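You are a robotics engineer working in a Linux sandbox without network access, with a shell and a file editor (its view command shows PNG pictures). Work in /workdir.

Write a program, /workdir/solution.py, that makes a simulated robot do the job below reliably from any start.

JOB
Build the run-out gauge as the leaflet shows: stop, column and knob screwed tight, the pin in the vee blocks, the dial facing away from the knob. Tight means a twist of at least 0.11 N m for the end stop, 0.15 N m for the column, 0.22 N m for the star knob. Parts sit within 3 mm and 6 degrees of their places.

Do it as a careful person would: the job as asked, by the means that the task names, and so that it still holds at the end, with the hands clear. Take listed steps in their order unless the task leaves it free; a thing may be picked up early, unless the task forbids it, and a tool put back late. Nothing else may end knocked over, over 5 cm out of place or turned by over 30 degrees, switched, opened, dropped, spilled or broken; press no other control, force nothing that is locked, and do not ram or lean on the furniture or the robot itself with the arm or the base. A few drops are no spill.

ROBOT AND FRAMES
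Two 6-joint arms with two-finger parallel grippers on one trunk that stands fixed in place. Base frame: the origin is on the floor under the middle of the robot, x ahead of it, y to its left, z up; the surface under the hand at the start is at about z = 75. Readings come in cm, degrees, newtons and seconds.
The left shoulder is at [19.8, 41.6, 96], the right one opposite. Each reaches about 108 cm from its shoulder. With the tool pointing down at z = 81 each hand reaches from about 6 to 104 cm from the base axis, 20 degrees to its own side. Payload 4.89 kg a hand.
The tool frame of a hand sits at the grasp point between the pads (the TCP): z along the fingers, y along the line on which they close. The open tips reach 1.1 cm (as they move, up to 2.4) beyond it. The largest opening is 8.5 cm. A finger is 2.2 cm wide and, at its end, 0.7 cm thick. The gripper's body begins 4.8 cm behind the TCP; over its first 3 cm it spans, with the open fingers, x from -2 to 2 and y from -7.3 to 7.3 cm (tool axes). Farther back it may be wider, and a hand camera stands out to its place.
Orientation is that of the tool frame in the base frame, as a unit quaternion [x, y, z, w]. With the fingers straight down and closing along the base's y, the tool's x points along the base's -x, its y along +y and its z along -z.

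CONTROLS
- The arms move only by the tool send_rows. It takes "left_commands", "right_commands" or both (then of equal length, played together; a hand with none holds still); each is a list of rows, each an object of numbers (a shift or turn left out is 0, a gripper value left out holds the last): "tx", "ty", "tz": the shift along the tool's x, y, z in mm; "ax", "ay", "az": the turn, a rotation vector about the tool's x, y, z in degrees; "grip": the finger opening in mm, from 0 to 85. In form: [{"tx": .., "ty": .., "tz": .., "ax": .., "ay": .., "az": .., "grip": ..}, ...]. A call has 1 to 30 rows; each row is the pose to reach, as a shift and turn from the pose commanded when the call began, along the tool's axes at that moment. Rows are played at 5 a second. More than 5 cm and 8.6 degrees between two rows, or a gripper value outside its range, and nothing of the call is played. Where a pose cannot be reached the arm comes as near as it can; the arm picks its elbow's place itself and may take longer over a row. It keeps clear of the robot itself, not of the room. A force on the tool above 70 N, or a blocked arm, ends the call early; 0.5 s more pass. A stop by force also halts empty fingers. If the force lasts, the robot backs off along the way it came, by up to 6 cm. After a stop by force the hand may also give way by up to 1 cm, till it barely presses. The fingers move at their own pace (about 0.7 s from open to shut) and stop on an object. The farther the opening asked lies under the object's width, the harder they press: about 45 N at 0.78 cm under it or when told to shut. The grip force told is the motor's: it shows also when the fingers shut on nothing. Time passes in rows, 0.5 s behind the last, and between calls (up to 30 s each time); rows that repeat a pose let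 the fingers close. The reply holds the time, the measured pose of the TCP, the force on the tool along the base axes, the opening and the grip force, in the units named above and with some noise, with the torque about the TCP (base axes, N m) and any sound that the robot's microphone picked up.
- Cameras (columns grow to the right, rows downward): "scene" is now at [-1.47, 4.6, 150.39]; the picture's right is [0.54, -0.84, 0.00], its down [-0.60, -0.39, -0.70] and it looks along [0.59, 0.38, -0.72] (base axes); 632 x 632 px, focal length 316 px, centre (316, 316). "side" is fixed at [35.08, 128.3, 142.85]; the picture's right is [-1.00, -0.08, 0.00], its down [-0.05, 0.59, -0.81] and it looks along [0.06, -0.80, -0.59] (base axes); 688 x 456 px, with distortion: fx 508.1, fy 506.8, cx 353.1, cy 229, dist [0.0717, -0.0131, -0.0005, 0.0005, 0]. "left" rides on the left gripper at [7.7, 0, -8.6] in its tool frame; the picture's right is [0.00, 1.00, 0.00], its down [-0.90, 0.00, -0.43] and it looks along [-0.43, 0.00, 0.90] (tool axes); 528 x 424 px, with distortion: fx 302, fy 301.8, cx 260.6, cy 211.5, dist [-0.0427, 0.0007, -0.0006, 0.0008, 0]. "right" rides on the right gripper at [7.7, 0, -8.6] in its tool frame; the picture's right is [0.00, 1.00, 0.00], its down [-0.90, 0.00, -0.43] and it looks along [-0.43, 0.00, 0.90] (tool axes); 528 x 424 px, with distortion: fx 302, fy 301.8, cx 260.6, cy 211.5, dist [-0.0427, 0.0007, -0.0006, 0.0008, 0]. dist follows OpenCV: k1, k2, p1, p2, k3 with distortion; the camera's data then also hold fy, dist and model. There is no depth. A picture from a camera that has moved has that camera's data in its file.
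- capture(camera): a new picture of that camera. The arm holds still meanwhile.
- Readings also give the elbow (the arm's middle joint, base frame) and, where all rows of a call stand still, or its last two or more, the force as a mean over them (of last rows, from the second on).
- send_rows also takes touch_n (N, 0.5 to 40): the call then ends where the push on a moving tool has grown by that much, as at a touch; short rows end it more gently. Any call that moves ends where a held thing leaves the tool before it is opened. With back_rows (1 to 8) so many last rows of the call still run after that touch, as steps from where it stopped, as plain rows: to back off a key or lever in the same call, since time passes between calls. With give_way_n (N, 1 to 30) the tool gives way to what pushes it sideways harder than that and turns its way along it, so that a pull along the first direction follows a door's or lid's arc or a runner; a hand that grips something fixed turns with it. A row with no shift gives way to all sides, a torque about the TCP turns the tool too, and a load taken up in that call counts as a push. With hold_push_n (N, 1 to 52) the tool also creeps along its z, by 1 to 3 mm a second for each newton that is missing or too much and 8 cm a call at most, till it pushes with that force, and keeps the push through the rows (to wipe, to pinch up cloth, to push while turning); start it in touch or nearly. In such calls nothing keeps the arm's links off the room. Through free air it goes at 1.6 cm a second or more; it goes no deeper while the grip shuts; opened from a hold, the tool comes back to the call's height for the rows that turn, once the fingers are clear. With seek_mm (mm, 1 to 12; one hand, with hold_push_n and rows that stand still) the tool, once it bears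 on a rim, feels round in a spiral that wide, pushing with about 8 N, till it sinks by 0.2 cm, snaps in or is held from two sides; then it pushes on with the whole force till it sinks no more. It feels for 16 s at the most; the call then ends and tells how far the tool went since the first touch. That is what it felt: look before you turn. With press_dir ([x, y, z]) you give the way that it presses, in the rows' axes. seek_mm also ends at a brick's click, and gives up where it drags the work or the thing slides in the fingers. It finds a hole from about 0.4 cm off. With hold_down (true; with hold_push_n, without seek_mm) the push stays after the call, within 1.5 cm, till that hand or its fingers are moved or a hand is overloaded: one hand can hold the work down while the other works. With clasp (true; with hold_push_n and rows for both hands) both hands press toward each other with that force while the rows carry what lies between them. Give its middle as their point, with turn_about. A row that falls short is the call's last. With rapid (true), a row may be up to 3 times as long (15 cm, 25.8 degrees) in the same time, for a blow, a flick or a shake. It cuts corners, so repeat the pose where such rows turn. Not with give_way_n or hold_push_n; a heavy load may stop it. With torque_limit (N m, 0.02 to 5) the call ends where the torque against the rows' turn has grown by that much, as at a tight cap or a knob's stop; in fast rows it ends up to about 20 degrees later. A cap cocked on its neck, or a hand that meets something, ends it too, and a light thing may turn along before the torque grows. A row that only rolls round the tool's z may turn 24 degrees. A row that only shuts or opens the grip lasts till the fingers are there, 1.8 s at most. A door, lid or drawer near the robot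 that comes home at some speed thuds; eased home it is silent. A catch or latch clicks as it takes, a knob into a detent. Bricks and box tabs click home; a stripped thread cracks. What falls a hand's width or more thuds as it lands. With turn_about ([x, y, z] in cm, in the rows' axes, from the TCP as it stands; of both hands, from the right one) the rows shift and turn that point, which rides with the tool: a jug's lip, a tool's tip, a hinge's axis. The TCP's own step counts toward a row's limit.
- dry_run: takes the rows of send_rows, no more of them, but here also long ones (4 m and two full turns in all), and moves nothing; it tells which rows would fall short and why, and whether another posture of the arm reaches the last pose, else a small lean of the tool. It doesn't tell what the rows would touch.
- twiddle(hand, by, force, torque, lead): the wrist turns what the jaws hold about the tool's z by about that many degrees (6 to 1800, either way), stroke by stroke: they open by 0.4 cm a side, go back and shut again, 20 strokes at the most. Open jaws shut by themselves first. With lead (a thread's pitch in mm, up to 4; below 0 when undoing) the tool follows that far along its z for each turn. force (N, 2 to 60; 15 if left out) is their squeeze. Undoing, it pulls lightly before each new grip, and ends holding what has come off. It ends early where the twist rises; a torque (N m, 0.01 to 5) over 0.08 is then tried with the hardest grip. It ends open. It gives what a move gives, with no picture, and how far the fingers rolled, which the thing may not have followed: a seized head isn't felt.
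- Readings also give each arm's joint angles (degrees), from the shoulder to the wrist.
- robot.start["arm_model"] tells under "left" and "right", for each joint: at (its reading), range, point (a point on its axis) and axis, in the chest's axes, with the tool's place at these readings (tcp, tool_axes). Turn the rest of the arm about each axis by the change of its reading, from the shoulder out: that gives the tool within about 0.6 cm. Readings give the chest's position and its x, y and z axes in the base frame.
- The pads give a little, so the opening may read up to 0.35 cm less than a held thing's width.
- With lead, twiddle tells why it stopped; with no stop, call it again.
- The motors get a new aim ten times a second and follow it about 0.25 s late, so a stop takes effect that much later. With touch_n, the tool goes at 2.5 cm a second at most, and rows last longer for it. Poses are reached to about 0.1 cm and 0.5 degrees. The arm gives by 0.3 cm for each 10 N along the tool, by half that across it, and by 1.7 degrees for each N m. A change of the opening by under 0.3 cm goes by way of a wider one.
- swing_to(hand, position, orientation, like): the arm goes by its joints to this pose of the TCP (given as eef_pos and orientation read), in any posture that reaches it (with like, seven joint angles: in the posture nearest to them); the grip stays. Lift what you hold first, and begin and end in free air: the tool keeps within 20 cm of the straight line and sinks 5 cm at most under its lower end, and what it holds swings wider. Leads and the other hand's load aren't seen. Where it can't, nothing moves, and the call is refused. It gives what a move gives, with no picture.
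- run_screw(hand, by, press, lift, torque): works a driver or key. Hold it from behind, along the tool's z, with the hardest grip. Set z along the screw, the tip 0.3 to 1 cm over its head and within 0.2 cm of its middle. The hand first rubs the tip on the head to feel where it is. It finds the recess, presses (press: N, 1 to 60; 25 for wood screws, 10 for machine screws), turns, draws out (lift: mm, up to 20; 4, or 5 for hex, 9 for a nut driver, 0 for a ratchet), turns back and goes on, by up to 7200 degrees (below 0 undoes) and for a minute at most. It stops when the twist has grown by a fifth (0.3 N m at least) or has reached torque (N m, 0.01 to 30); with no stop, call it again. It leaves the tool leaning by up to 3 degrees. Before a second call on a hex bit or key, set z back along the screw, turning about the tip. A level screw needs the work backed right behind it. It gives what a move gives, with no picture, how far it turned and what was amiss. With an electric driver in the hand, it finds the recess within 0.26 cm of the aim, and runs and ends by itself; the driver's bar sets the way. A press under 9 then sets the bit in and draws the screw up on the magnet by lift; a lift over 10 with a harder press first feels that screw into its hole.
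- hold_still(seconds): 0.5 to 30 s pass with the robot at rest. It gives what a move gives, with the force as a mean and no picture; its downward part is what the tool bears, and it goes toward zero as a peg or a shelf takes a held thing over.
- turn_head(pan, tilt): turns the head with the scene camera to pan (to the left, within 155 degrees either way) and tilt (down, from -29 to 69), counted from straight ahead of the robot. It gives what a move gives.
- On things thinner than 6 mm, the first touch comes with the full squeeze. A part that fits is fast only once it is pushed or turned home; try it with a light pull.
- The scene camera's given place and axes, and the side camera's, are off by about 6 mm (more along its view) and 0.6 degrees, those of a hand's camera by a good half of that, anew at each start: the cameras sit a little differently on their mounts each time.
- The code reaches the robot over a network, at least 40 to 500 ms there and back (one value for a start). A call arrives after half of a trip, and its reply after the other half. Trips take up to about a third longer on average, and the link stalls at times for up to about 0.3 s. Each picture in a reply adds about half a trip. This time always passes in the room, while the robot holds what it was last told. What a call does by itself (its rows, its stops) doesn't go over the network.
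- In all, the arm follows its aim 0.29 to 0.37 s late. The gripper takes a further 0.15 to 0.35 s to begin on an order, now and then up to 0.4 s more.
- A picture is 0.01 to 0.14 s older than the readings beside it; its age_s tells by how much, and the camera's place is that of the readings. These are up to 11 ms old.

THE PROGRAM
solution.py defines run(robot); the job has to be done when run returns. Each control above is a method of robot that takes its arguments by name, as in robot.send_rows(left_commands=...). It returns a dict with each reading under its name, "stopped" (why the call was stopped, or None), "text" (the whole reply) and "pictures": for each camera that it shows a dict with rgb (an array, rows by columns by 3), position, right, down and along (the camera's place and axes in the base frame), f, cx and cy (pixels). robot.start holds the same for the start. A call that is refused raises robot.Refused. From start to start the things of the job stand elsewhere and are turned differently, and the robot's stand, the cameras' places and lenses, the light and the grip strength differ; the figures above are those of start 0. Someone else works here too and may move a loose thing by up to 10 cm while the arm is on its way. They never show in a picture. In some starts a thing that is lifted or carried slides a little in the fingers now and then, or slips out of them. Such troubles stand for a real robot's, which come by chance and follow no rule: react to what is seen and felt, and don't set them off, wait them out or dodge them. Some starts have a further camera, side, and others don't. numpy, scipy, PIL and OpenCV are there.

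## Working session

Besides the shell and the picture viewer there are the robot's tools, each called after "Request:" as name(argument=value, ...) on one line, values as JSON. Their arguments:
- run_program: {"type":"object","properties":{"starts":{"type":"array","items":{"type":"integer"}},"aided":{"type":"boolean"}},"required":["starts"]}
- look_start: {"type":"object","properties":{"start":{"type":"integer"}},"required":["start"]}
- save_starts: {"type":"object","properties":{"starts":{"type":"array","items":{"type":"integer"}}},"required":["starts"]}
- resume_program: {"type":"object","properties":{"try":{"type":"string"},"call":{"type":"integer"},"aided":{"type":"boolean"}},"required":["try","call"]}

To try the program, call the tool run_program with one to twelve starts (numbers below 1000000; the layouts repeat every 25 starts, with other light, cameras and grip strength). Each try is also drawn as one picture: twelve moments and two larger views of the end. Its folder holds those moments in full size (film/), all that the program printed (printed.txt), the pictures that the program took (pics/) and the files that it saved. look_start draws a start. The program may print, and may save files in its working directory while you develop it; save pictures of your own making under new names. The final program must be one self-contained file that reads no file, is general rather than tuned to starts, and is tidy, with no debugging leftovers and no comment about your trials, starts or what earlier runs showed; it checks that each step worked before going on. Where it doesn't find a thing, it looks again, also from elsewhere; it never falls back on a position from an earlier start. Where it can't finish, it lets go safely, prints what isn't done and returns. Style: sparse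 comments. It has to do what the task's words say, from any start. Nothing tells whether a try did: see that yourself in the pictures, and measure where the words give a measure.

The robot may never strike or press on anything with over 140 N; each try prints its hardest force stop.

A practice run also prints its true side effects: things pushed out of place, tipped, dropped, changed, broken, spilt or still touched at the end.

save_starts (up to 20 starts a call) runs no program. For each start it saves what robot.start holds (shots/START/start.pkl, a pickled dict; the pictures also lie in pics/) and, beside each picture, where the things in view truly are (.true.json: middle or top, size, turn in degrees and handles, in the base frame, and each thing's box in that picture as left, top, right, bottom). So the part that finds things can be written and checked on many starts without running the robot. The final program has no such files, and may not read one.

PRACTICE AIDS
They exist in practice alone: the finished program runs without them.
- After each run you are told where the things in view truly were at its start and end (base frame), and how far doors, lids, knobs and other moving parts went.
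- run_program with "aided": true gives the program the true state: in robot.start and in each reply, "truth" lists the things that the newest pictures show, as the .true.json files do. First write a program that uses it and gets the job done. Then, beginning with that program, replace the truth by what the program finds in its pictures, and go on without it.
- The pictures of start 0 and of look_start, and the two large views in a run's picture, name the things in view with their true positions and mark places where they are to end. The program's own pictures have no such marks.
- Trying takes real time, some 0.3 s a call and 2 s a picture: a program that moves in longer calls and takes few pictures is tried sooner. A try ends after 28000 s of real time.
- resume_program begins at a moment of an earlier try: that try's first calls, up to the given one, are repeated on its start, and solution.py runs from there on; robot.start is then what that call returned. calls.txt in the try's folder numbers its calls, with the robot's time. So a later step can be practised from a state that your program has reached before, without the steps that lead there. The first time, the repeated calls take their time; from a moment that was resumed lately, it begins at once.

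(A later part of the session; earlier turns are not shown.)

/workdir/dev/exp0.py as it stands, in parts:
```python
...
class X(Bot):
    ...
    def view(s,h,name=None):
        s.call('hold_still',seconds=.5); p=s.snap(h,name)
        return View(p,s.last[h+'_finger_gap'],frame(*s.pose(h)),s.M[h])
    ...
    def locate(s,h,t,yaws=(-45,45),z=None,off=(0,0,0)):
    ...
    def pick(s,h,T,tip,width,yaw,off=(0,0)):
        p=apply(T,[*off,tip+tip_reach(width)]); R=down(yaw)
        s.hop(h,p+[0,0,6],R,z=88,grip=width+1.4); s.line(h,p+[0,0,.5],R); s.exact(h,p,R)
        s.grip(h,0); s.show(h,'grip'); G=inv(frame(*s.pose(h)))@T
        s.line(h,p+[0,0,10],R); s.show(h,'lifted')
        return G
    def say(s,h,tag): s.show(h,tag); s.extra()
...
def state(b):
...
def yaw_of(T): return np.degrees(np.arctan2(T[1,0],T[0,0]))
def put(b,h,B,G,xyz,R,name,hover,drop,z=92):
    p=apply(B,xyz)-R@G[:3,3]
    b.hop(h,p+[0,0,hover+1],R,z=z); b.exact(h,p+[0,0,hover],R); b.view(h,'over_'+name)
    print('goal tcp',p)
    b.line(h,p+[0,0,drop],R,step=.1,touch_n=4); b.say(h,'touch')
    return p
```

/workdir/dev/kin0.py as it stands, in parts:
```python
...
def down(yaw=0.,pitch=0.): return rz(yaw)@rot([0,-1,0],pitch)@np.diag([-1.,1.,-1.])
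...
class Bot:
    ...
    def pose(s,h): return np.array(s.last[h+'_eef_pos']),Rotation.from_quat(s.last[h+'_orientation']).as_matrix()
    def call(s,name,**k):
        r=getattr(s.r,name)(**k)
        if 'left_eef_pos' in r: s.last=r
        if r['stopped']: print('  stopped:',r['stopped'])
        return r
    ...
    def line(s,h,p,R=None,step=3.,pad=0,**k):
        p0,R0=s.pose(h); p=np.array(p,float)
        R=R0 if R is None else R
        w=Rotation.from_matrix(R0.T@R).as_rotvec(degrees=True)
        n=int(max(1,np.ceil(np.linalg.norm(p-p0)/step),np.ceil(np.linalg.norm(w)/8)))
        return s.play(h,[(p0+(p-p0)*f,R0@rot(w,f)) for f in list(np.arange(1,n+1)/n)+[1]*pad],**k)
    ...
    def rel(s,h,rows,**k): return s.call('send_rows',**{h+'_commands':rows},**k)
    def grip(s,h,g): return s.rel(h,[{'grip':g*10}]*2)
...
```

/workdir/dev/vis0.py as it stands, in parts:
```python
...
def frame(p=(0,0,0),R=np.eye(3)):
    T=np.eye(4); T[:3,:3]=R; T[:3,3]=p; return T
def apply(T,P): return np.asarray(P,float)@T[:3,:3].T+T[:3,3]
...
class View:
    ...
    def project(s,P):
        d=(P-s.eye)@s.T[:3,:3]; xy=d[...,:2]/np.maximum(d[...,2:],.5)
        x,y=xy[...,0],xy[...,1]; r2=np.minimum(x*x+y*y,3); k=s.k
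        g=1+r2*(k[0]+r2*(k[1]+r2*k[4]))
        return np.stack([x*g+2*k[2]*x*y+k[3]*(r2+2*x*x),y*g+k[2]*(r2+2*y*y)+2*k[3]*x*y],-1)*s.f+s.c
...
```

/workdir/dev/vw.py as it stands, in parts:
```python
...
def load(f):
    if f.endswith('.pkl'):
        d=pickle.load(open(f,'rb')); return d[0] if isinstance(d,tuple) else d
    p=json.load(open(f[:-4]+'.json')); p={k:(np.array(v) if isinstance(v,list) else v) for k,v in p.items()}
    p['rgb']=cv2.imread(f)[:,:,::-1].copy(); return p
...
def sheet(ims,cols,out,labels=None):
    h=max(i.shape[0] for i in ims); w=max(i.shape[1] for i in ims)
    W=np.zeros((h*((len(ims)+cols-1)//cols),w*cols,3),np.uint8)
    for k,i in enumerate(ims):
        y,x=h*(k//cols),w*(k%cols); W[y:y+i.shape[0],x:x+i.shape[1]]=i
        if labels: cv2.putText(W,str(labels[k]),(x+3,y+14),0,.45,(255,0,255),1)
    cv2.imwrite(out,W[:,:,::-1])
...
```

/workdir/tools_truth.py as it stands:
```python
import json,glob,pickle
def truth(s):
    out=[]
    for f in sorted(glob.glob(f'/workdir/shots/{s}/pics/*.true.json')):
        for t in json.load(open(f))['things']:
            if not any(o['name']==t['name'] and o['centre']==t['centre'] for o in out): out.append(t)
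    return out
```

Request:
resume_program(try="007_start5", call=59, aided=true)

```text
start 5: the program ran to its end; ended at 490 s after 147 calls; force stops 0; side effects: none; picture: runs/008_start5/film.png
truly, at the start (base frame, cm): gauge base middle [58.6, 8.3, 76.8], turned -51.0 degrees; vee block middle [47.8, 24.5, 77.1], turned 2.0 degrees; vee block middle [42.2, 17.4, 77.1], turned -21.0 degrees; setting pin middle [52.4, 27.9, 75.6], turned 22.0 degrees; guide rod middle [58.7, -19.8, 79.6], turned -59.0 degrees; thick spacer middle [55.1, -6.9, 75.7], turned -60.0 degrees; thin spacer middle [36.9, -23.5, 75.5], turned 10.0 degrees; gauge arm middle [64.1, 36.7, 75.6], turned 165.0 degrees; washer middle [61.1, -24.0, 80.4], turned -59.0 degrees; stem bush middle [41.8, 2.7, 76.0], turned 128.0 degrees; dial indicator middle [45.9, -18.7, 75.8], turned -8.0 degrees; end stop middle [36.4, 6.2, 77.1], turned 112.0 degrees; column middle [36.7, 19.8, 79.1], turned 88.0 degrees; star knob middle [45.4, -30.1, 76.3], turned 129.0 degrees; outer plate middle [66.0, 57.4, 77.0], turned 0.0 degrees; parts holder middle [61.5, -24.6, 77.6], turned -59.0 degrees
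truly, at the end (base frame, cm): gauge base middle [58.6, 8.4, 76.8], turned -51.0 degrees; vee block middle [53.9, 6.7, 78.4], turned -51.0 degrees; vee block middle [56.0, 4.0, 78.4], turned -51.0 degrees; setting pin middle [52.4, 27.9, 75.6], turned 22.0 degrees; guide rod middle [63.3, 12.1, 80.5], turned 39.0 degrees; thick spacer middle [55.1, -6.9, 75.7], turned -60.0 degrees; thin spacer middle [36.9, -23.5, 75.5], turned 10.0 degrees; gauge arm middle [64.1, 36.7, 75.6], turned 165.0 degrees; washer middle [61.1, -24.0, 80.4], turned -59.0 degrees; stem bush middle [41.8, 2.7, 76.0], turned 128.0 degrees; dial indicator middle [45.9, -18.7, 75.8], turned -8.0 degrees; end stop middle [52.7, 8.1, 79.6], turned 111.0 degrees; column middle [60.0, 9.4, 81.7], turned 98.0 degrees; star knob middle [45.4, -30.1, 76.3], turned 129.0 degrees; parts holder middle [61.5, -24.6, 77.6], turned -59.0 degrees; leaflet middle [88.5, 7.4, 88.3], turned -107.0 degrees
ed by as much as was asked; the commanded pose now lies on the row's line, as far along as the tool got
touch t 396.3 [63.32, 12.14, 85.32] [-0.334, 0.943, -0.001, -0.001] F [-0.2, 0.2, -0.3] M [0.01, 0.01, 0.01] gap 1.22 39.9
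   text: ["stopped in row 19 (left hand): the force on the tool changed by as much as was asked; the commanded pose now lies on the row's line, as far along as the tool got"]
push t 397.6 [63.33, 12.13, 85.32] [-0.334, 0.943, -0.001, -0.002] F [-0.9, 1.8, 8.8] M [0.04, 0.13, 0.0] gap 1.22 39.7
   text: []
vee block fit [ 0.03 -0.    0.72] 0.5064525755812488
   exact 0 [-0.01 -0.01 -0.03]
grip t 419.6 [47.82, 24.5, 79.88] [-0.021, 1.0, 0.0, -0.003] F [-0.3, 0.5, 0.1] M [0.0, 0.0, -0.01] gap 3.61 40.4
lifted t 421.1 [47.75, 24.54, 89.93] [-0.025, 1.0, -0.001, 0.001] F [0.1, 0.1, -0.7] M [0.01, 0.01, 0.0] gap 3.61 39.7
   exact 2 [ 0.01 -0.03  0.06]
goal tcp [53.86  6.65 82.38]
  stopped: stopped in row 19 (left hand): the force on the tool changed by as much as was asked; the commanded pose now lies on the row's line, as far along as the tool got
touch t 436.1 [53.91, 6.62, 81.17] [0.43, 0.903, -0.002, -0.002] F [0.0, 0.2, 0.5] M [-0.01, 0.03, -0.05] gap 3.61 39.9
   text: ["stopped in row 19 (left hand): the force on the tool changed by as much as was asked; the commanded pose now lies on the row's line, as far along as the tool got"]
push t 437.5 [53.91, 6.64, 81.17] [0.43, 0.903, -0.003, 0.0] F [-1.6, -1.6, 6.7] M [-0.06, 0.06, -0.02] gap 3.61 39.9
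   text: []
vee block fit [ 0.06 -0.06 -0.86] 0.4538382947281546
   exact 5 [-0.03 -0.05 -0.01]
grip t 464.4 [42.22, 17.27, 79.9] [0.19, 0.982, 0.004, -0.001] F [-0.2, -0.6, -0.1] M [-0.02, -0.02, -0.01] gap 3.59 40.2
lifted t 466.0 [42.07, 17.34, 90.05] [0.19, 0.982, -0.001, 0.001] F [-0.2, -0.4, -1.3] M [-0.02, -0.02, -0.01] gap 3.59 39.6
   exact 5 [ 0.01 -0.   -0.04]
goal tcp [56.    3.97 82.4 ]
  stopped: stopped in row 20 (left hand): the force on the tool changed by as much as was asked; the commanded pose now lies on the row's line, as far along as the tool got
touch t 484.3 [56.01, 3.95, 81.21] [0.431, 0.902, -0.001, -0.002] F [0.3, 0.0, 0.5] M [0.03, -0.02, -0.01] gap 3.59 39.7
   text: ["stopped in row 20 (left hand): the force on the tool changed by as much as was asked; the commanded pose now lies on the row's line, as far along as the tool got"]
push t 485.6 [56.01, 3.94, 81.2] [0.431, 0.902, 0.001, -0.002] F [-1.7, 0.6, 6.5] M [0.11, -0.06, -0.02] gap 3.59 39.9
   text: []
```

```bash
cd /workdir; grep -v "stopped in row" runs/008_start5/printed.txt | head -32 | cut -c1-170; tail -3 runs/008_start5/calls.txt
```

```text
cal [-0.    0.04 -0.    0.2  -0.36 -0.15 -0.16 -0.02  0.07 -0.53] 0.33581844753507617
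grip t 190.6 [52.71, 8.05, 82.35] [0.289, 0.957, 0.0, 0.008] F [0.3, 1.0, -0.4] M [0.03, -0.01, 0.02] gap 2.01 39.9
turn t 193.3 [52.71, 8.05, 82.35] [0.312, 0.95, 0.0, 0.008] F [-0.1, 0.9, 0.4] M [0.02, 0.02, 0.22] gap 2.01 39.7
turn t 196.1 [52.71, 8.05, 82.35] [0.337, 0.941, -0.001, 0.008] F [0.6, -0.8, 0.2] M [-0.05, -0.01, 0.19] gap 2.01 40.1
turn t 198.8 [52.71, 8.05, 82.35] [0.362, 0.932, -0.001, 0.008] F [0.1, -0.2, -0.1] M [-0.03, 0.01, 0.2] gap 2.01 40.1
turn t 201.7 [52.71, 8.05, 82.35] [0.384, 0.923, -0.001, 0.008] F [-0.7, -0.8, 0.5] M [-0.05, 0.03, 0.25] gap 2.01 39.7
column fit [-0.06  0.03  0.24] 0.4148324160474379
   exact 3 [-0.02  0.02  0.01]
grip t 228.0 [36.65, 19.77, 79.0] [0.014, 1.0, 0.002, 0.0] F [0.4, 0.2, -0.2] M [0.03, 0.02, 0.03] gap 2.36 39.7
lifted t 229.6 [36.7, 19.93, 89.02] [0.017, 1.0, -0.003, -0.001] F [0.5, -0.3, -1.8] M [-0.03, 0.02, 0.02] gap 2.36 39.7
   exact 5 [-0.05 -0.05  0.06]
goal tcp [59.98  9.43 81.5 ]
touch t 246.7 [59.95, 9.42, 82.0] [0.002, 1.0, 0.001, 0.0] F [-0.4, 0.4, 0.5] M [-0.02, 0.01, -0.02] gap 2.36 39.7
seek t 252.2 [59.95, 9.42, 82.0] [0.002, 1.0, 0.001, 0.001] F [0.6, -0.4, -2.2] M [0.01, -0.09, 0.01] gap 2.36 39.9
twiddle t 319.5 [59.94, 9.45, 81.69] [0.997, 0.083, -0.002, 0.003] F [0.0, -0.1, -0.6] M [-0.01, -0.01, 0.01] gap 3.74 0.0
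   text: ['fingers rolled: 1070.0', 'strokes: 7']
  stopped: the twist at the wrist rose to the torque asked for
twiddle t 357.6 [59.95, 9.42, 81.63] [0.826, 0.564, -0.001, 0.002] F [-0.5, -0.6, 0.1] M [0.02, -0.01, -0.01] gap 3.74 0.0
   text: ['fingers rolled: 304.0', 'strokes: 4', 'stopped: the twist at the wrist rose to the torque asked for']
guide rod fit [ 0.09 -0.03  0.04] 0.6705339667210204
   exact 2 [ 0.01  0.03 -0.01]
grip t 380.9 [58.73, -19.87, 84.41] [0.495, 0.869, 0.0, -0.001] F [-0.1, 0.5, 0.5] M [0.01, -0.02, -0.02] gap 1.22 39.7
lifted t 382.5 [58.6, -19.91, 94.69] [0.492, 0.871, 0.0, 0.001] F [-0.4, -0.3, -0.4] M [-0.02, 0.02, 0.02] gap 1.22 39.2
   exact 0 [ 0.   -0.   -0.04]
goal tcp [63.31 12.08 86.51]
touch t 396.3 [63.32, 12.14, 85.32] [-0.334, 0.943, -0.001, -0.001] F [-0.2, 0.2, -0.3] M [0.01, 0.01, 0.01] gap 1.22 39.9
push t 397.6 [63.33, 12.13, 85.32] [-0.334, 0.943, -0.001, -0.002] F [-0.9, 1.8, 8.8] M [0.04, 0.13, 0.0] gap 1.22 39.7
   text: []
vee block fit [ 0.03 -0.    0.72] 0.5064525755812488
   exact 0 [-0.01 -0.01 -0.03]
grip t 419.6 [47.82, 24.5, 79.88] [-0.021, 1.0, 0.0, -0.003] F [-0.3, 0.5, 0.1] M [0.0, 0.0, -0.01] gap 3.61 40.4
lifted t 421.1 [47.75, 24.54, 89.93] [-0.025, 1.0, -0.001, 0.001] F [0.1, 0.1, -0.7] M [0.01, 0.01, 0.0] gap 3.61 39.7
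204 488.9 s hold_still
205 488.9 s capture
206 490.4 s send_rows
```

```bash
cd /workdir; cat > solution.py <<'E'
exec(open('/workdir/dev/exp0.py').read())
def near(y,ref=0,per=180): return (y-ref+per/2)%per-per/2+ref
def run(robot):
    b=X(robot); h='left'; B,T=state(b); by=yaw_of(B)
    def leave(g,name): b.grip(h,g); b.view(h,'end_'+name); b.line(h,b.pose(h)[0]+[0,0,8])
    P=b.locate(h,T['setting pin'][0],(-60,30))
    G=b.pick(h,P,.15,1.2,near(yaw_of(P)+90)); b.view(h,'held_pin')
    put(b,h,B,G,[0,-4.8,4.95],down(by),'pin',.8,-.6,z=92); leave(2.,'pin')
    for n,z in (('thick spacer',5.7),('thin spacer',7.1)):
        P=b.locate(h,T[n][0],(-80,-10))
        G=b.pick(h,P,.2,2.48,-50); b.view(h,'held_'+n[:4])
        put(b,h,B,G,[0,1.7,z],down(by+90),n[:4],11.1-z,-.5,z=94); leave(3.4,n[:4])
    P=b.locate(h,T['gauge arm'][0],(-60,30))
    G=b.pick(h,P,.2,3.,near(yaw_of(P)+90),off=(0,-1.2)); b.view(h,'held_arm')
    R=B[:3,:3]@G[:3,:3].T
    put(b,h,B,G,[0,.6,8.1],R,'arm',3.,-.5,z=94); leave(4,'arm')
    t=T['washer'][0]; P=b.locate(h,t,(-80,-10))
    G=b.pick(h,P,-.1,2.56,near(t['yaw']+90)); b.view(h,'held_washer')
    put(b,h,B,G,[0,1.7,9.3],down(by+90),'washer',1.8,-.5,z=94); leave(3.4,'washer')
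    P=b.locate(h,T['star knob'][0],(-80,-10))
    G=b.pick(h,P,1.2,3.3,near(yaw_of(P)+90,-50,60)); b.view(h,'held_knob')
    put(b,h,B,G,[0,1.7,9.7],down(by+90),'knob',1.5,.2,z=94)
    b.rel(h,[{}]*3,hold_push_n=8,seek_mm=4); b.say(h,'seek')
    for i in range(4):
        r=b.call('twiddle',hand=h,by=1800,lead=1.25,torque=.3); b.say(h,'twiddle')
        if r['stopped']: break
    leave(5,'knob')
    P=b.locate(h,T['stem bush'][0],(-80,-10))
    G=b.pick(h,P,1.3,2.2,-50); b.view(h,'held_bush')
    put(b,h,B,G,[0,-4.8,8.1],down(by+90),'bush',1.6,-.5,z=94); leave(3.2,'bush')
    P=b.locate(h,T['dial indicator'][0],(-80,-10),off=(0,1.75,0))
    pickle.dump(P,open('dial.pkl','wb'))
E
```

```text
(no output)
```

Request:
resume_program(try="008_start5", call=206, aided=true)

```text
start 5: the program ran to its end; ended at 1009 s after 244 calls; force stops 0; side effects: none; picture: runs/009_start5/film.png
truly, at the start (base frame, cm): gauge base middle [58.6, 8.3, 76.8], turned -51.0 degrees; vee block middle [47.8, 24.5, 77.1], turned 2.0 degrees; vee block middle [42.2, 17.4, 77.1], turned -21.0 degrees; setting pin middle [52.4, 27.9, 75.6], turned 22.0 degrees; guide rod middle [58.7, -19.8, 79.6], turned -59.0 degrees; thick spacer middle [55.1, -6.9, 75.7], turned -60.0 degrees; thin spacer middle [36.9, -23.5, 75.5], turned 10.0 degrees; gauge arm middle [64.1, 36.7, 75.6], turned 165.0 degrees; washer middle [61.1, -24.0, 80.4], turned -59.0 degrees; stem bush middle [41.8, 2.7, 76.0], turned 128.0 degrees; dial indicator middle [45.9, -18.7, 75.8], turned -8.0 degrees; end stop middle [36.4, 6.2, 77.1], turned 112.0 degrees; column middle [36.7, 19.8, 79.1], turned 88.0 degrees; star knob middle [45.4, -30.1, 76.3], turned 129.0 degrees; outer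 plate middle [66.0, 57.4, 77.0], turned 0.0 degrees; parts holder middle [61.5, -24.6, 77.6], turned -59.0 degrees
truly, at the end (base frame, cm): gauge base middle [58.6, 8.4, 76.8], turned -51.0 degrees; vee block middle [47.8, 24.4, 77.1], turned 2.0 degrees; vee block middle [42.2, 17.4, 77.1], turned -21.0 degrees; setting pin middle [55.1, 5.1, 78.1], turned -141.0 degrees; guide rod middle [59.7, 11.4, 78.1], turned 102.0 degrees; thin spacer middle [60.0, 9.4, 82.5], turned 100.0 degrees; gauge arm middle [59.0, 8.8, 83.6], turned -56.0 degrees; washer middle [58.7, 8.3, 84.4], turned -52.0 degrees; stem bush middle [54.4, 6.1, 84.7], turned -143.0 degrees; dial indicator middle [45.9, -18.7, 75.8], turned -8.0 degrees; end stop middle [52.7, 8.0, 79.6], turned 111.0 degrees; column middle [60.0, 9.4, 81.7], turned 92.0 degrees; star knob middle [60.0, 9.4, 85.9], turned 133.0 degrees; parts holder middle [61.0, -24.8, 77.6], turned -56.0 degrees
rip t 743.2 [45.37, -30.15, 78.49] [0.187, 0.982, 0.001, 0.0] F [0.0, 0.3, 0.6] M [0.01, 0.02, 0.02] gap 3.65 39.9
lifted t 744.8 [45.38, -30.13, 88.65] [0.182, 0.983, 0.001, -0.001] F [0.5, 0.5, 0.5] M [0.01, -0.01, -0.01] gap 3.65 39.1
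   exact 5 [ 0.06  0.04 -0.07]
goal tcp [60.01  9.37 88.19]
  stopped: stopped in row 11 (left hand): the force on the tool changed by as much as was asked; the commanded pose now lies on the row's line, as far along as the tool got
touch t 762.5 [59.98, 9.45, 88.75] [-0.335, 0.942, 0.002, -0.002] F [-0.4, -0.5, 0.2] M [0.08, 0.06, 0.02] gap 3.65 39.6
   text: ["stopped in row 11 (left hand): the force on the tool changed by as much as was asked; the commanded pose now lies on the row's line, as far along as the tool got"]
seek t 779.9 [59.96, 9.47, 88.7] [-0.334, 0.942, -0.005, 0.003] F [0.6, -1.6, 7.4] M [0.01, 0.06, -0.06] gap 3.65 39.6
   text: ['the left tool went since the first touch: [-0.01, 0.02, -0.04]']
twiddle t 850.5 [59.96, 9.44, 88.54] [0.996, 0.089, -0.003, 0.001] F [-0.4, 0.1, 0.1] M [0.01, 0.01, -0.01] gap 5.27 0.0
   text: ['fingers rolled: 1110.0', 'strokes: 7']
twiddle t 917.5 [59.97, 9.43, 88.41] [0.995, 0.095, 0.004, 0.003] F [0.3, -0.2, -0.1] M [0.01, 0.02, 0.01] gap 5.43 0.1
   text: ['fingers rolled: 900.0', 'strokes: 6']
  stopped: the twist at the wrist rose to the torque asked for
twiddle t 953.6 [59.99, 9.44, 88.46] [0.149, 0.989, -0.006, 0.005] F [1.1, 0.4, -0.5] M [0.01, 0.01, 0.03] gap 5.43 0.1
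   text: ['fingers rolled: 187.0', 'strokes: 4', 'stopped: the twist at the wrist rose to the torque asked for']
stem bush fit [-0.07  0.02  0.37] 0.6020914403650832
   exact 1 [-0.02  0.01 -0.07]
grip t 975.8 [41.8, 2.65, 78.63] [0.423, 0.906, 0.002, 0.003] F [0.0, -0.3, 0.8] M [-0.03, 0.0, -0.02] gap 2.2 39.5
lifted t 977.4 [41.83, 2.64, 88.72] [0.423, 0.906, 0.0, 0.0] F [0.2, -0.1, -0.2] M [-0.03, -0.01, 0.02] gap 2.2 39.8
   exact 5 [ 0.03  0.06 -0.02]
goal tcp [54.93  5.29 86.73]
  stopped: stopped in row 10 (left hand): the force on the tool changed by as much as was asked; the commanded pose now lies on the row's line, as far along as the tool got
touch t 994.9 [54.97, 5.34, 87.8] [-0.336, 0.942, -0.001, -0.001] F [-0.8, 1.3, 1.1] M [0.01, -0.02, 0.0] gap 2.2 39.5
   text: ["stopped in row 10 (left hand): the force on the tool changed by as much as was asked; the commanded pose now lies on the row's line, as far along as the tool got"]
dial indicator fit [-0.05 -0.02  1.07] 0.7036415611495295
```

```bash
cd /workdir; grep -v "stopped in row" runs/009_start5/printed.txt | cut -c1-150; tail -1 runs/009_start5/calls.txt
```

```text
cal [-0.    0.04 -0.    0.2  -0.36 -0.15 -0.16 -0.02  0.07 -0.53] 0.33581844753507617
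setting pin fit [ 0.07 -0.01  0.32] 0.4165329855106942
   exact 3 [ 0.02  0.   -0.08]
grip t 521.6 [52.49, 27.91, 77.48] [0.556, 0.831, 0.003, -0.001] F [0.5, -0.1, -0.4] M [0.0, -0.03, 0.02] gap 1.18 39.2
lifted t 523.2 [52.45, 28.03, 87.52] [0.556, 0.831, -0.003, -0.001] F [0.0, 0.1, -0.6] M [-0.04, -0.01, -0.03] gap 1.18 39.6
   exact 1 [ 0.    0.02 -0.03]
goal tcp [54.98  5.31 82.43]
touch t 536.0 [54.93, 5.42, 81.79] [0.429, 0.903, 0.001, -0.003] F [0.2, -0.9, -0.7] M [0.02, 0.0, 0.02] gap 1.18 39.8
   text: []
thick spacer fit [ 0.07 -0.01 -0.19] 0.20400962135346884
   exact 1 [0.02 0.01 0.09]
grip t 558.8 [55.15, -6.97, 77.67] [0.423, 0.906, -0.004, 0.0] F [-0.9, 0.6, 0.5] M [0.02, -0.02, -0.02] gap 2.47 39.7
lifted t 560.3 [55.05, -6.95, 87.33] [0.423, 0.906, 0.0, -0.002] F [0.2, -0.3, -0.3] M [-0.01, -0.01, 0.02] gap 2.47 39.5
   exact 3 [-0.03 -0.01 -0.03]
goal tcp [60.03  9.4  83.37]
touch t 578.9 [60.06, 9.33, 86.62] [-0.336, 0.942, -0.001, 0.0] F [-0.1, 0.2, 0.5] M [0.01, 0.01, -0.02] gap 2.47 39.6
thin spacer fit [ 0.04 -0.08  0.14] 0.2775996254220322
   exact 0 [-0.    0.04 -0.01]
grip t 601.2 [36.95, -23.52, 77.57] [0.419, 0.908, -0.004, 0.003] F [0.0, 0.0, 0.9] M [0.02, -0.01, 0.01] gap 2.47 40.0
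lifted t 602.8 [36.71, -23.62, 87.41] [0.423, 0.906, 0.001, 0.0] F [-0.7, 0.1, -0.7] M [-0.01, 0.0, 0.0] gap 2.47 39.7
   exact 5 [ 0.04 -0.03 -0.01]
goal tcp [59.98  9.39 84.67]
touch t 623.8 [60.01, 9.44, 86.4] [-0.331, 0.943, -0.002, 0.001] F [0.0, 0.6, 0.4] M [-0.01, 0.03, -0.01] gap 2.47 40.0
gauge arm fit [-0.03  0.03  0.49] 0.30550810199014744
   exact 5 [-0.02 -0.06  0.06]
grip t 652.1 [64.4, 37.76, 77.61] [-0.613, 0.79, -0.001, 0.001] F [-0.5, -0.5, -0.6] M [0.07, -0.04, 0.0] gap 3.0 39.5
lifted t 653.7 [64.42, 37.8, 87.41] [-0.613, 0.79, -0.001, 0.001] F [-0.1, -0.8, -1.7] M [0.02, 0.03, -0.01] gap 3.0 39.6
   exact 3 [ 0.   -0.02  0.07]
goal tcp [58.27  7.97 85.71]
touch t 678.4 [58.23, 8.0, 85.59] [0.942, 0.335, -0.001, -0.001] F [0.3, -0.4, 0.3] M [0.03, -0.05, -0.01] gap 3.0 40.0
washer fit [-0.05  0.11  0.01] 1.1898655483696507
   exact 5 [ 0.01  0.07 -0.01]
grip t 704.1 [61.17, -23.84, 82.48] [-0.267, 0.964, 0.001, 0.002] F [-0.4, -0.5, -0.2] M [0.0, 0.0, -0.04] gap 2.57 39.7
lifted t 705.6 [61.02, -24.05, 92.34] [-0.267, 0.964, 0.002, -0.002] F [0.1, 0.2, -0.6] M [-0.01, -0.05, 0.02] gap 2.57 39.6
   exact 2 [0.03 0.01 0.03]
goal tcp [60.    9.46 86.58]
touch t 718.3 [60.02, 9.38, 88.07] [-0.336, 0.942, -0.003, 0.001] F [0.3, 0.1, -0.5] M [0.02, -0.01, 0.02] gap 2.57 39.9
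star knob fit [-0.02  0.03 -0.02] 0.4075131747818624
   exact 3 [-0.02 -0.01 -0.03]
grip t 743.2 [45.37, -30.15, 78.49] [0.187, 0.982, 0.001, 0.0] F [0.0, 0.3, 0.6] M [0.01, 0.02, 0.02] gap 3.65 39.9
lifted t 744.8 [45.38, -30.13, 88.65] [0.182, 0.983, 0.001, -0.001] F [0.5, 0.5, 0.5] M [0.01, -0.01, -0.01] gap 3.65 39.1
   exact 5 [ 0.06  0.04 -0.07]
goal tcp [60.01  9.37 88.19]
touch t 762.5 [59.98, 9.45, 88.75] [-0.335, 0.942, 0.002, -0.002] F [-0.4, -0.5, 0.2] M [0.08, 0.06, 0.02] gap 3.65 39.6
seek t 779.9 [59.96, 9.47, 88.7] [-0.334, 0.942, -0.005, 0.003] F [0.6, -1.6, 7.4] M [0.01, 0.06, -0.06] gap 3.65 39.6
   text: ['the left tool went since the first touch: [-0.01, 0.02, -0.04]']
twiddle t 850.5 [59.96, 9.44, 88.54] [0.996, 0.089, -0.003, 0.001] F [-0.4, 0.1, 0.1] M [0.01, 0.01, -0.01] gap 5.27 0.0
   text: ['fingers rolled: 1110.0', 'strokes: 7']
twiddle t 917.5 [59.97, 9.43, 88.41] [0.995, 0.095, 0.004, 0.003] F [0.3, -0.2, -0.1] M [0.01, 0.02, 0.01] gap 5.43 0.1
   text: ['fingers rolled: 900.0', 'strokes: 6']
  stopped: the twist at the wrist rose to the torque asked for
twiddle t 953.6 [59.99, 9.44, 88.46] [0.149, 0.989, -0.006, 0.005] F [1.1, 0.4, -0.5] M [0.01, 0.01, 0.03] gap 5.43 0.1
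   text: ['fingers rolled: 187.0', 'strokes: 4', 'stopped: the twist at the wrist rose to the torque asked for']
stem bush fit [-0.07  0.02  0.37] 0.6020914403650832
   exact 1 [-0.02  0.01 -0.07]
grip t 975.8 [41.8, 2.65, 78.63] [0.423, 0.906, 0.002, 0.003] F [0.0, -0.3, 0.8] M [-0.03, 0.0, -0.02] gap 2.2 39.5
lifted t 977.4 [41.83, 2.64, 88.72] [0.423, 0.906, 0.0, 0.0] F [0.2, -0.1, -0.2] M [-0.03, -0.01, 0.02] gap 2.2 39.8
   exact 5 [ 0.03  0.06 -0.02]
goal tcp [54.93  5.29 86.73]
touch t 994.9 [54.97, 5.34, 87.8] [-0.336, 0.942, -0.001, -0.001] F [-0.8, 1.3, 1.1] M [0.01, -0.02, 0.0] gap 2.2 39.5
dial indicator fit [-0.05 -0.02  1.07] 0.7036415611495295
450 1009.0 s capture
```

View /workdir/runs/009_start5/film.png

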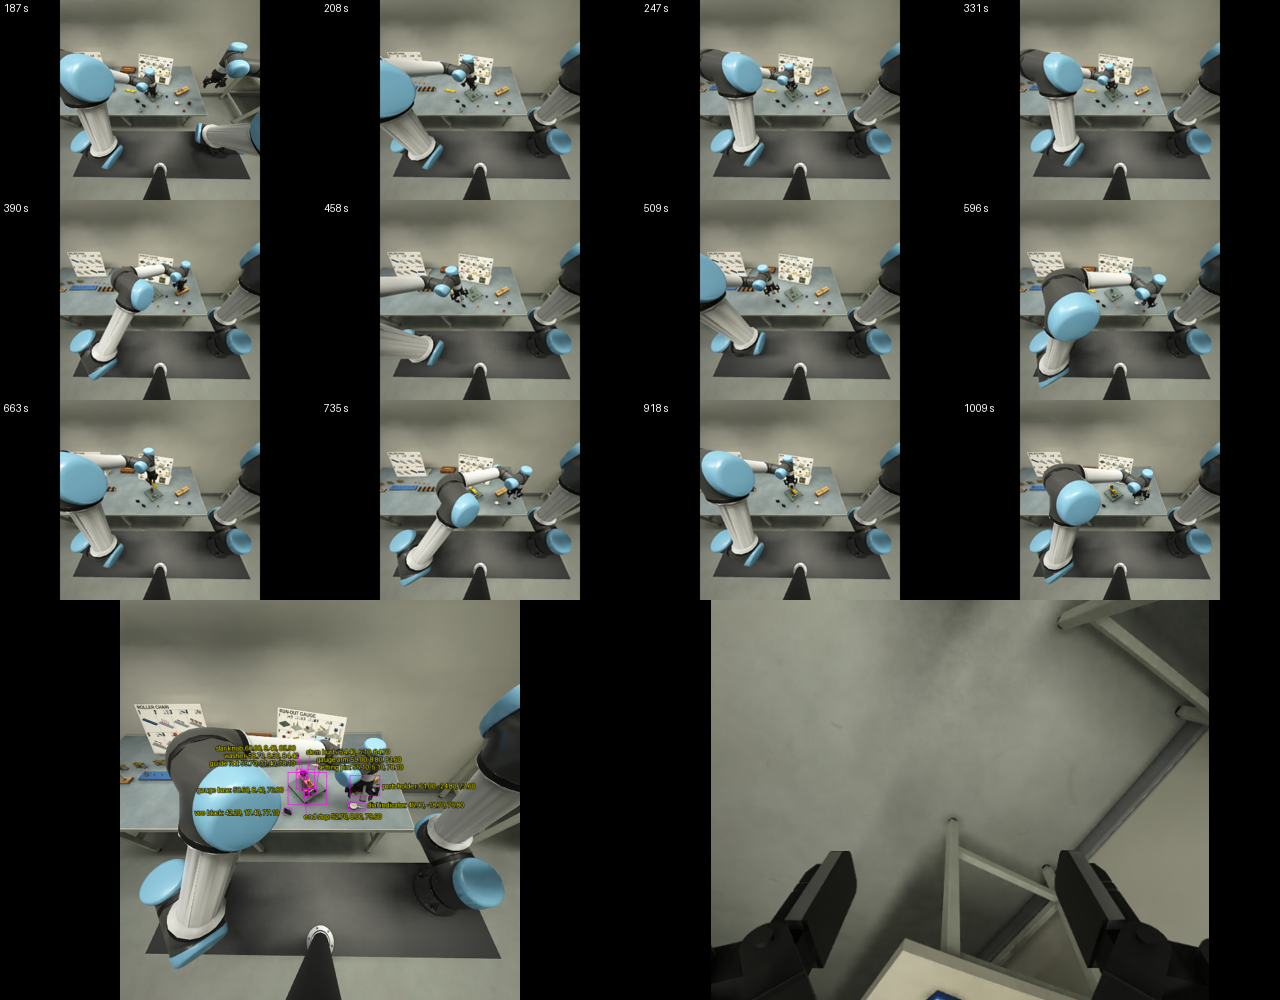

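```bash
cd /workdir; diff <(head -206 runs/008_start5/calls.txt) <(head -206 runs/009_start5/calls.txt) | head -20; python3 -c "
from dev.vw import *
D='runs/009_start5/'
N='over_pin end_pin over_thic end_thic over_thin end_thin over_arm end_arm held_washer end_washer over_knob end_knob'.split()
sheet([cv2.resize(load(D+n+'.pkl')['rgb'][100:400,100:430][::-1,::-1],None,fx=1.3,fy=1.3) for n in N],4,'pics/a.png',N)"
```

```text
71,81c71,81
< 71 204.8 s send_rows
< 72 207.8 s send_rows
< 73 208.7 s send_rows
< 74 210.9 s send_rows
< 75 212.0 s send_rows
< 76 213.2 s hold_still
< 77 213.2 s capture
< 78 216.5 s send_rows
< 79 217.6 s hold_still
< 80 217.7 s capture
< 81 219.6 s send_rows
---
> 71 204.7 s send_rows
> 72 207.7 s send_rows
> 73 208.6 s send_rows
> 74 210.7 s send_rows
> 75 211.8 s send_rows
> 76 213.0 s hold_still
> 77 213.1 s capture
```

View /workdir/pics/a.png

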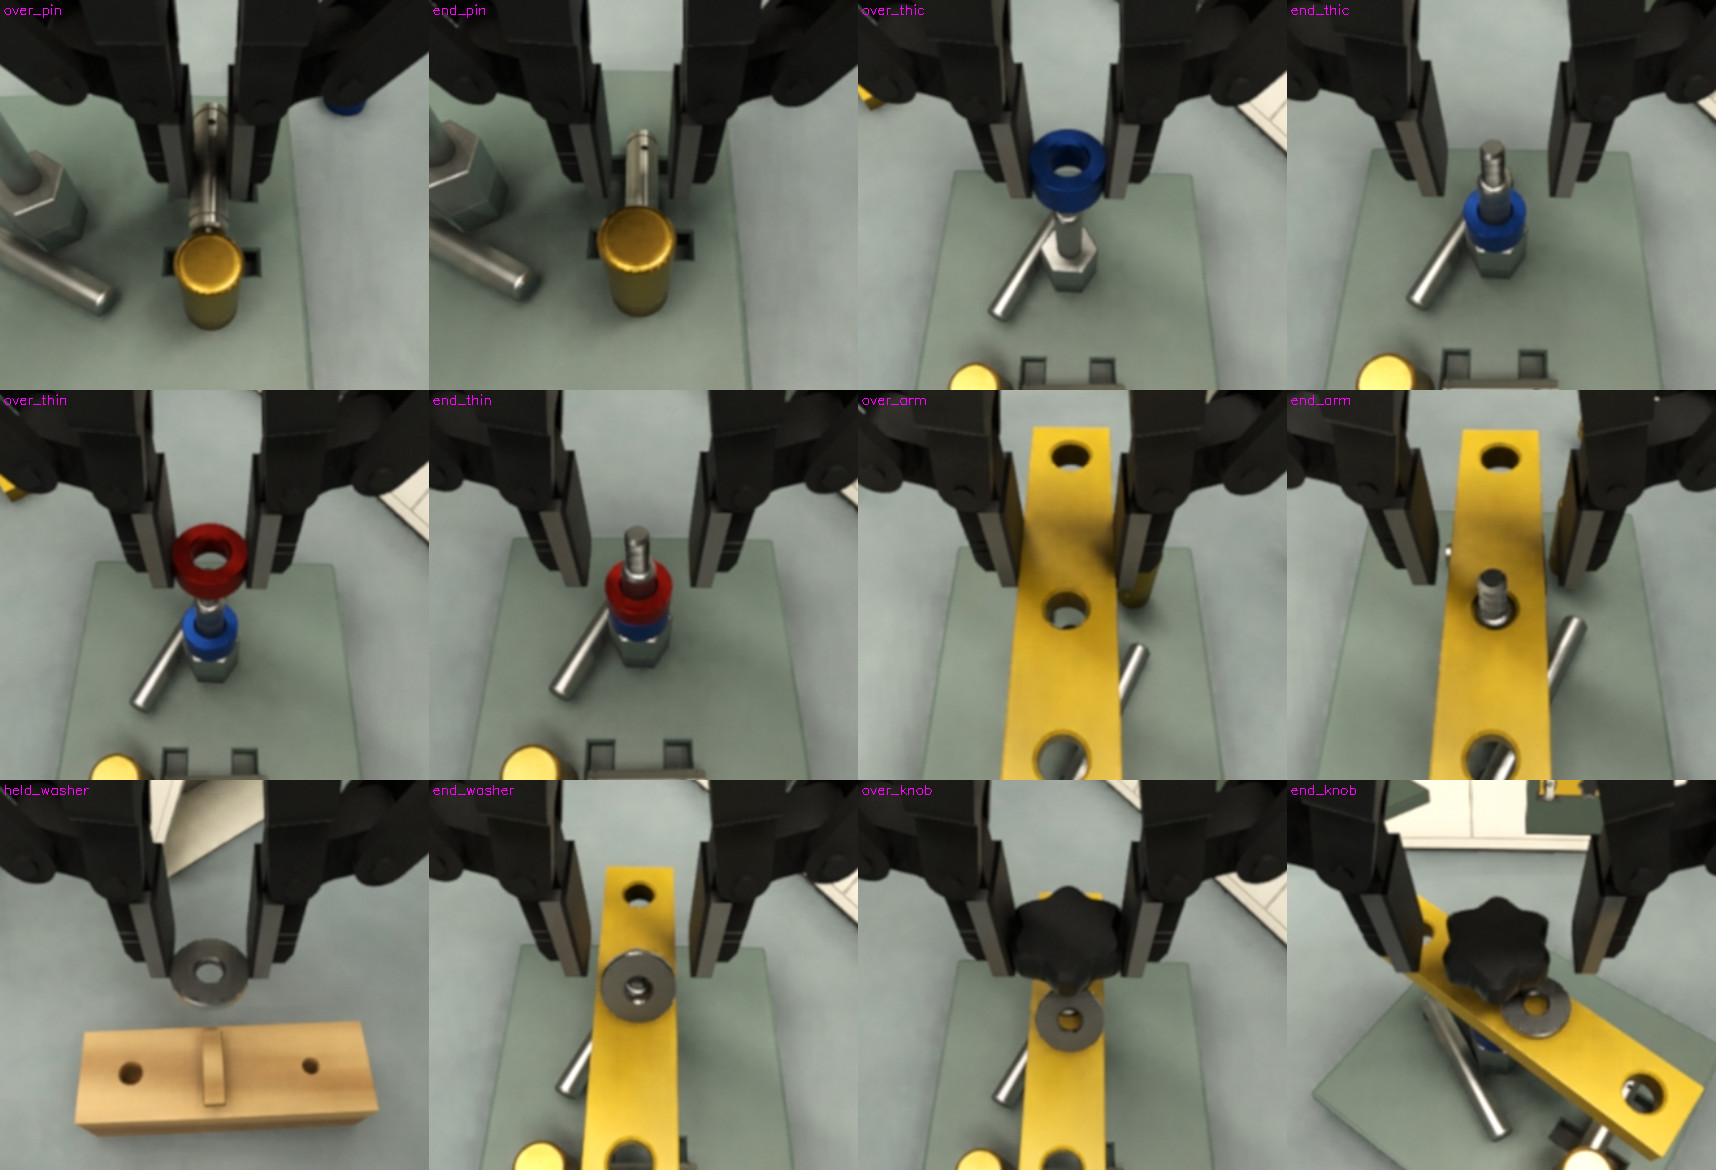

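```bash
cd /workdir; cat > dev/t_leaf.py <<'E'
import sys; sys.path.insert(0,'/workdir')
from dev.vis0 import *
from dev.vw import sheet,load,ortho,grid
from tools_truth import truth
ims=[]
for s in range(25):
    T={t['name']:t for t in truth(s)}
    if 'leaflet' not in T: continue
    t=T['leaflet']; F=frame([*t['centre'][:2],75],rz(t['yaw']))
    p=load(f'shots/{s}/pics/000_side.png'); v=View(p)
    e=apply(inv(F),v.eye)
    b=apply(inv(F),T['gauge base']['centre'])
    rel=np.array([apply(inv(F),u['centre']) for u in truth(s) if u['name'] not in('leaflet','outer plate')])
    print(s,t['yaw'],e.round(0),'base',b[:2].round(0),'parts',(rel.min(0)-b)[:2].round(0),(rel.max(0)-b)[:2].round(0))
    im=cv2.resize(v.rgb,None,fx=2,fy=2)
    for loop in ([(-21,-9.65,0),(21,-9.65,0),(21,3.85,26.5),(-21,3.85,26.5)],[(-21,-9.65,0),(21,-9.65,0),(21,9.65,0),(-21,9.65,0)]):
        uv=v.project(apply(F,loop))*2; cv2.polylines(im,[uv.astype(np.int32)],True,(255,0,255),1)
    c=(v.project(apply(F,[0,0,10]))*2).astype(int)
    ims.append(np.pad(im,((300,300),(300,300),(0,0)))[c[1]+50:c[1]+550,c[0]+50:c[0]+550])
sheet(ims[:8],4,'pics/a.png')
E
python3 dev/t_leaf.py
```

```text
1 -91.0 [ 44. -80.  74.] base [ -6. -33.] parts [-37.  -9.] [34. 23.]
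2 -122.0 [-92. -67. 102.] base [ -8. -26.] parts [-26. -29.] [36.  8.]
6 -131.0 [-57. -48.  75.] base [ 10. -24.] parts [-40. -25.] [30.  8.]
7 -86.0 [-59. -65.  74.] base [  8. -31.] parts [-35. -21.] [28. 25.]
9 -141.0 [-68. -75.  60.] base [  3. -27.] parts [-41. -26.] [27.  9.]
11 -141.0 [-69. -58.  62.] base [  3. -38.] parts [-30.  -8.] [31. 25.]
13 -132.0 [-84. -56.  72.] base [ -8. -34.] parts [-39. -14.] [38. 16.]
15 -92.0 [-111.  -42.  108.] base [ -8. -26.] parts [-42. -23.] [29. 11.]
17 -128.0 [ 42. -64.  78.] base [-12. -26.] parts [-28. -20.] [38. 10.]
18 -132.0 [-50.  -2.  95.] base [ -1. -30.] parts [-38. -18.] [30. 19.]
19 -139.0 [ 47. -54.  90.] base [ -5. -24.] parts [-36. -26.] [35. 17.]
20 -120.0 [-71. -53.  75.] base [-13. -38.] parts [-29. -12.] [44. 21.]
23 -86.0 [-47.   8.  86.] base [-13. -33.] parts [-30. -20.] [34. 16.]
```

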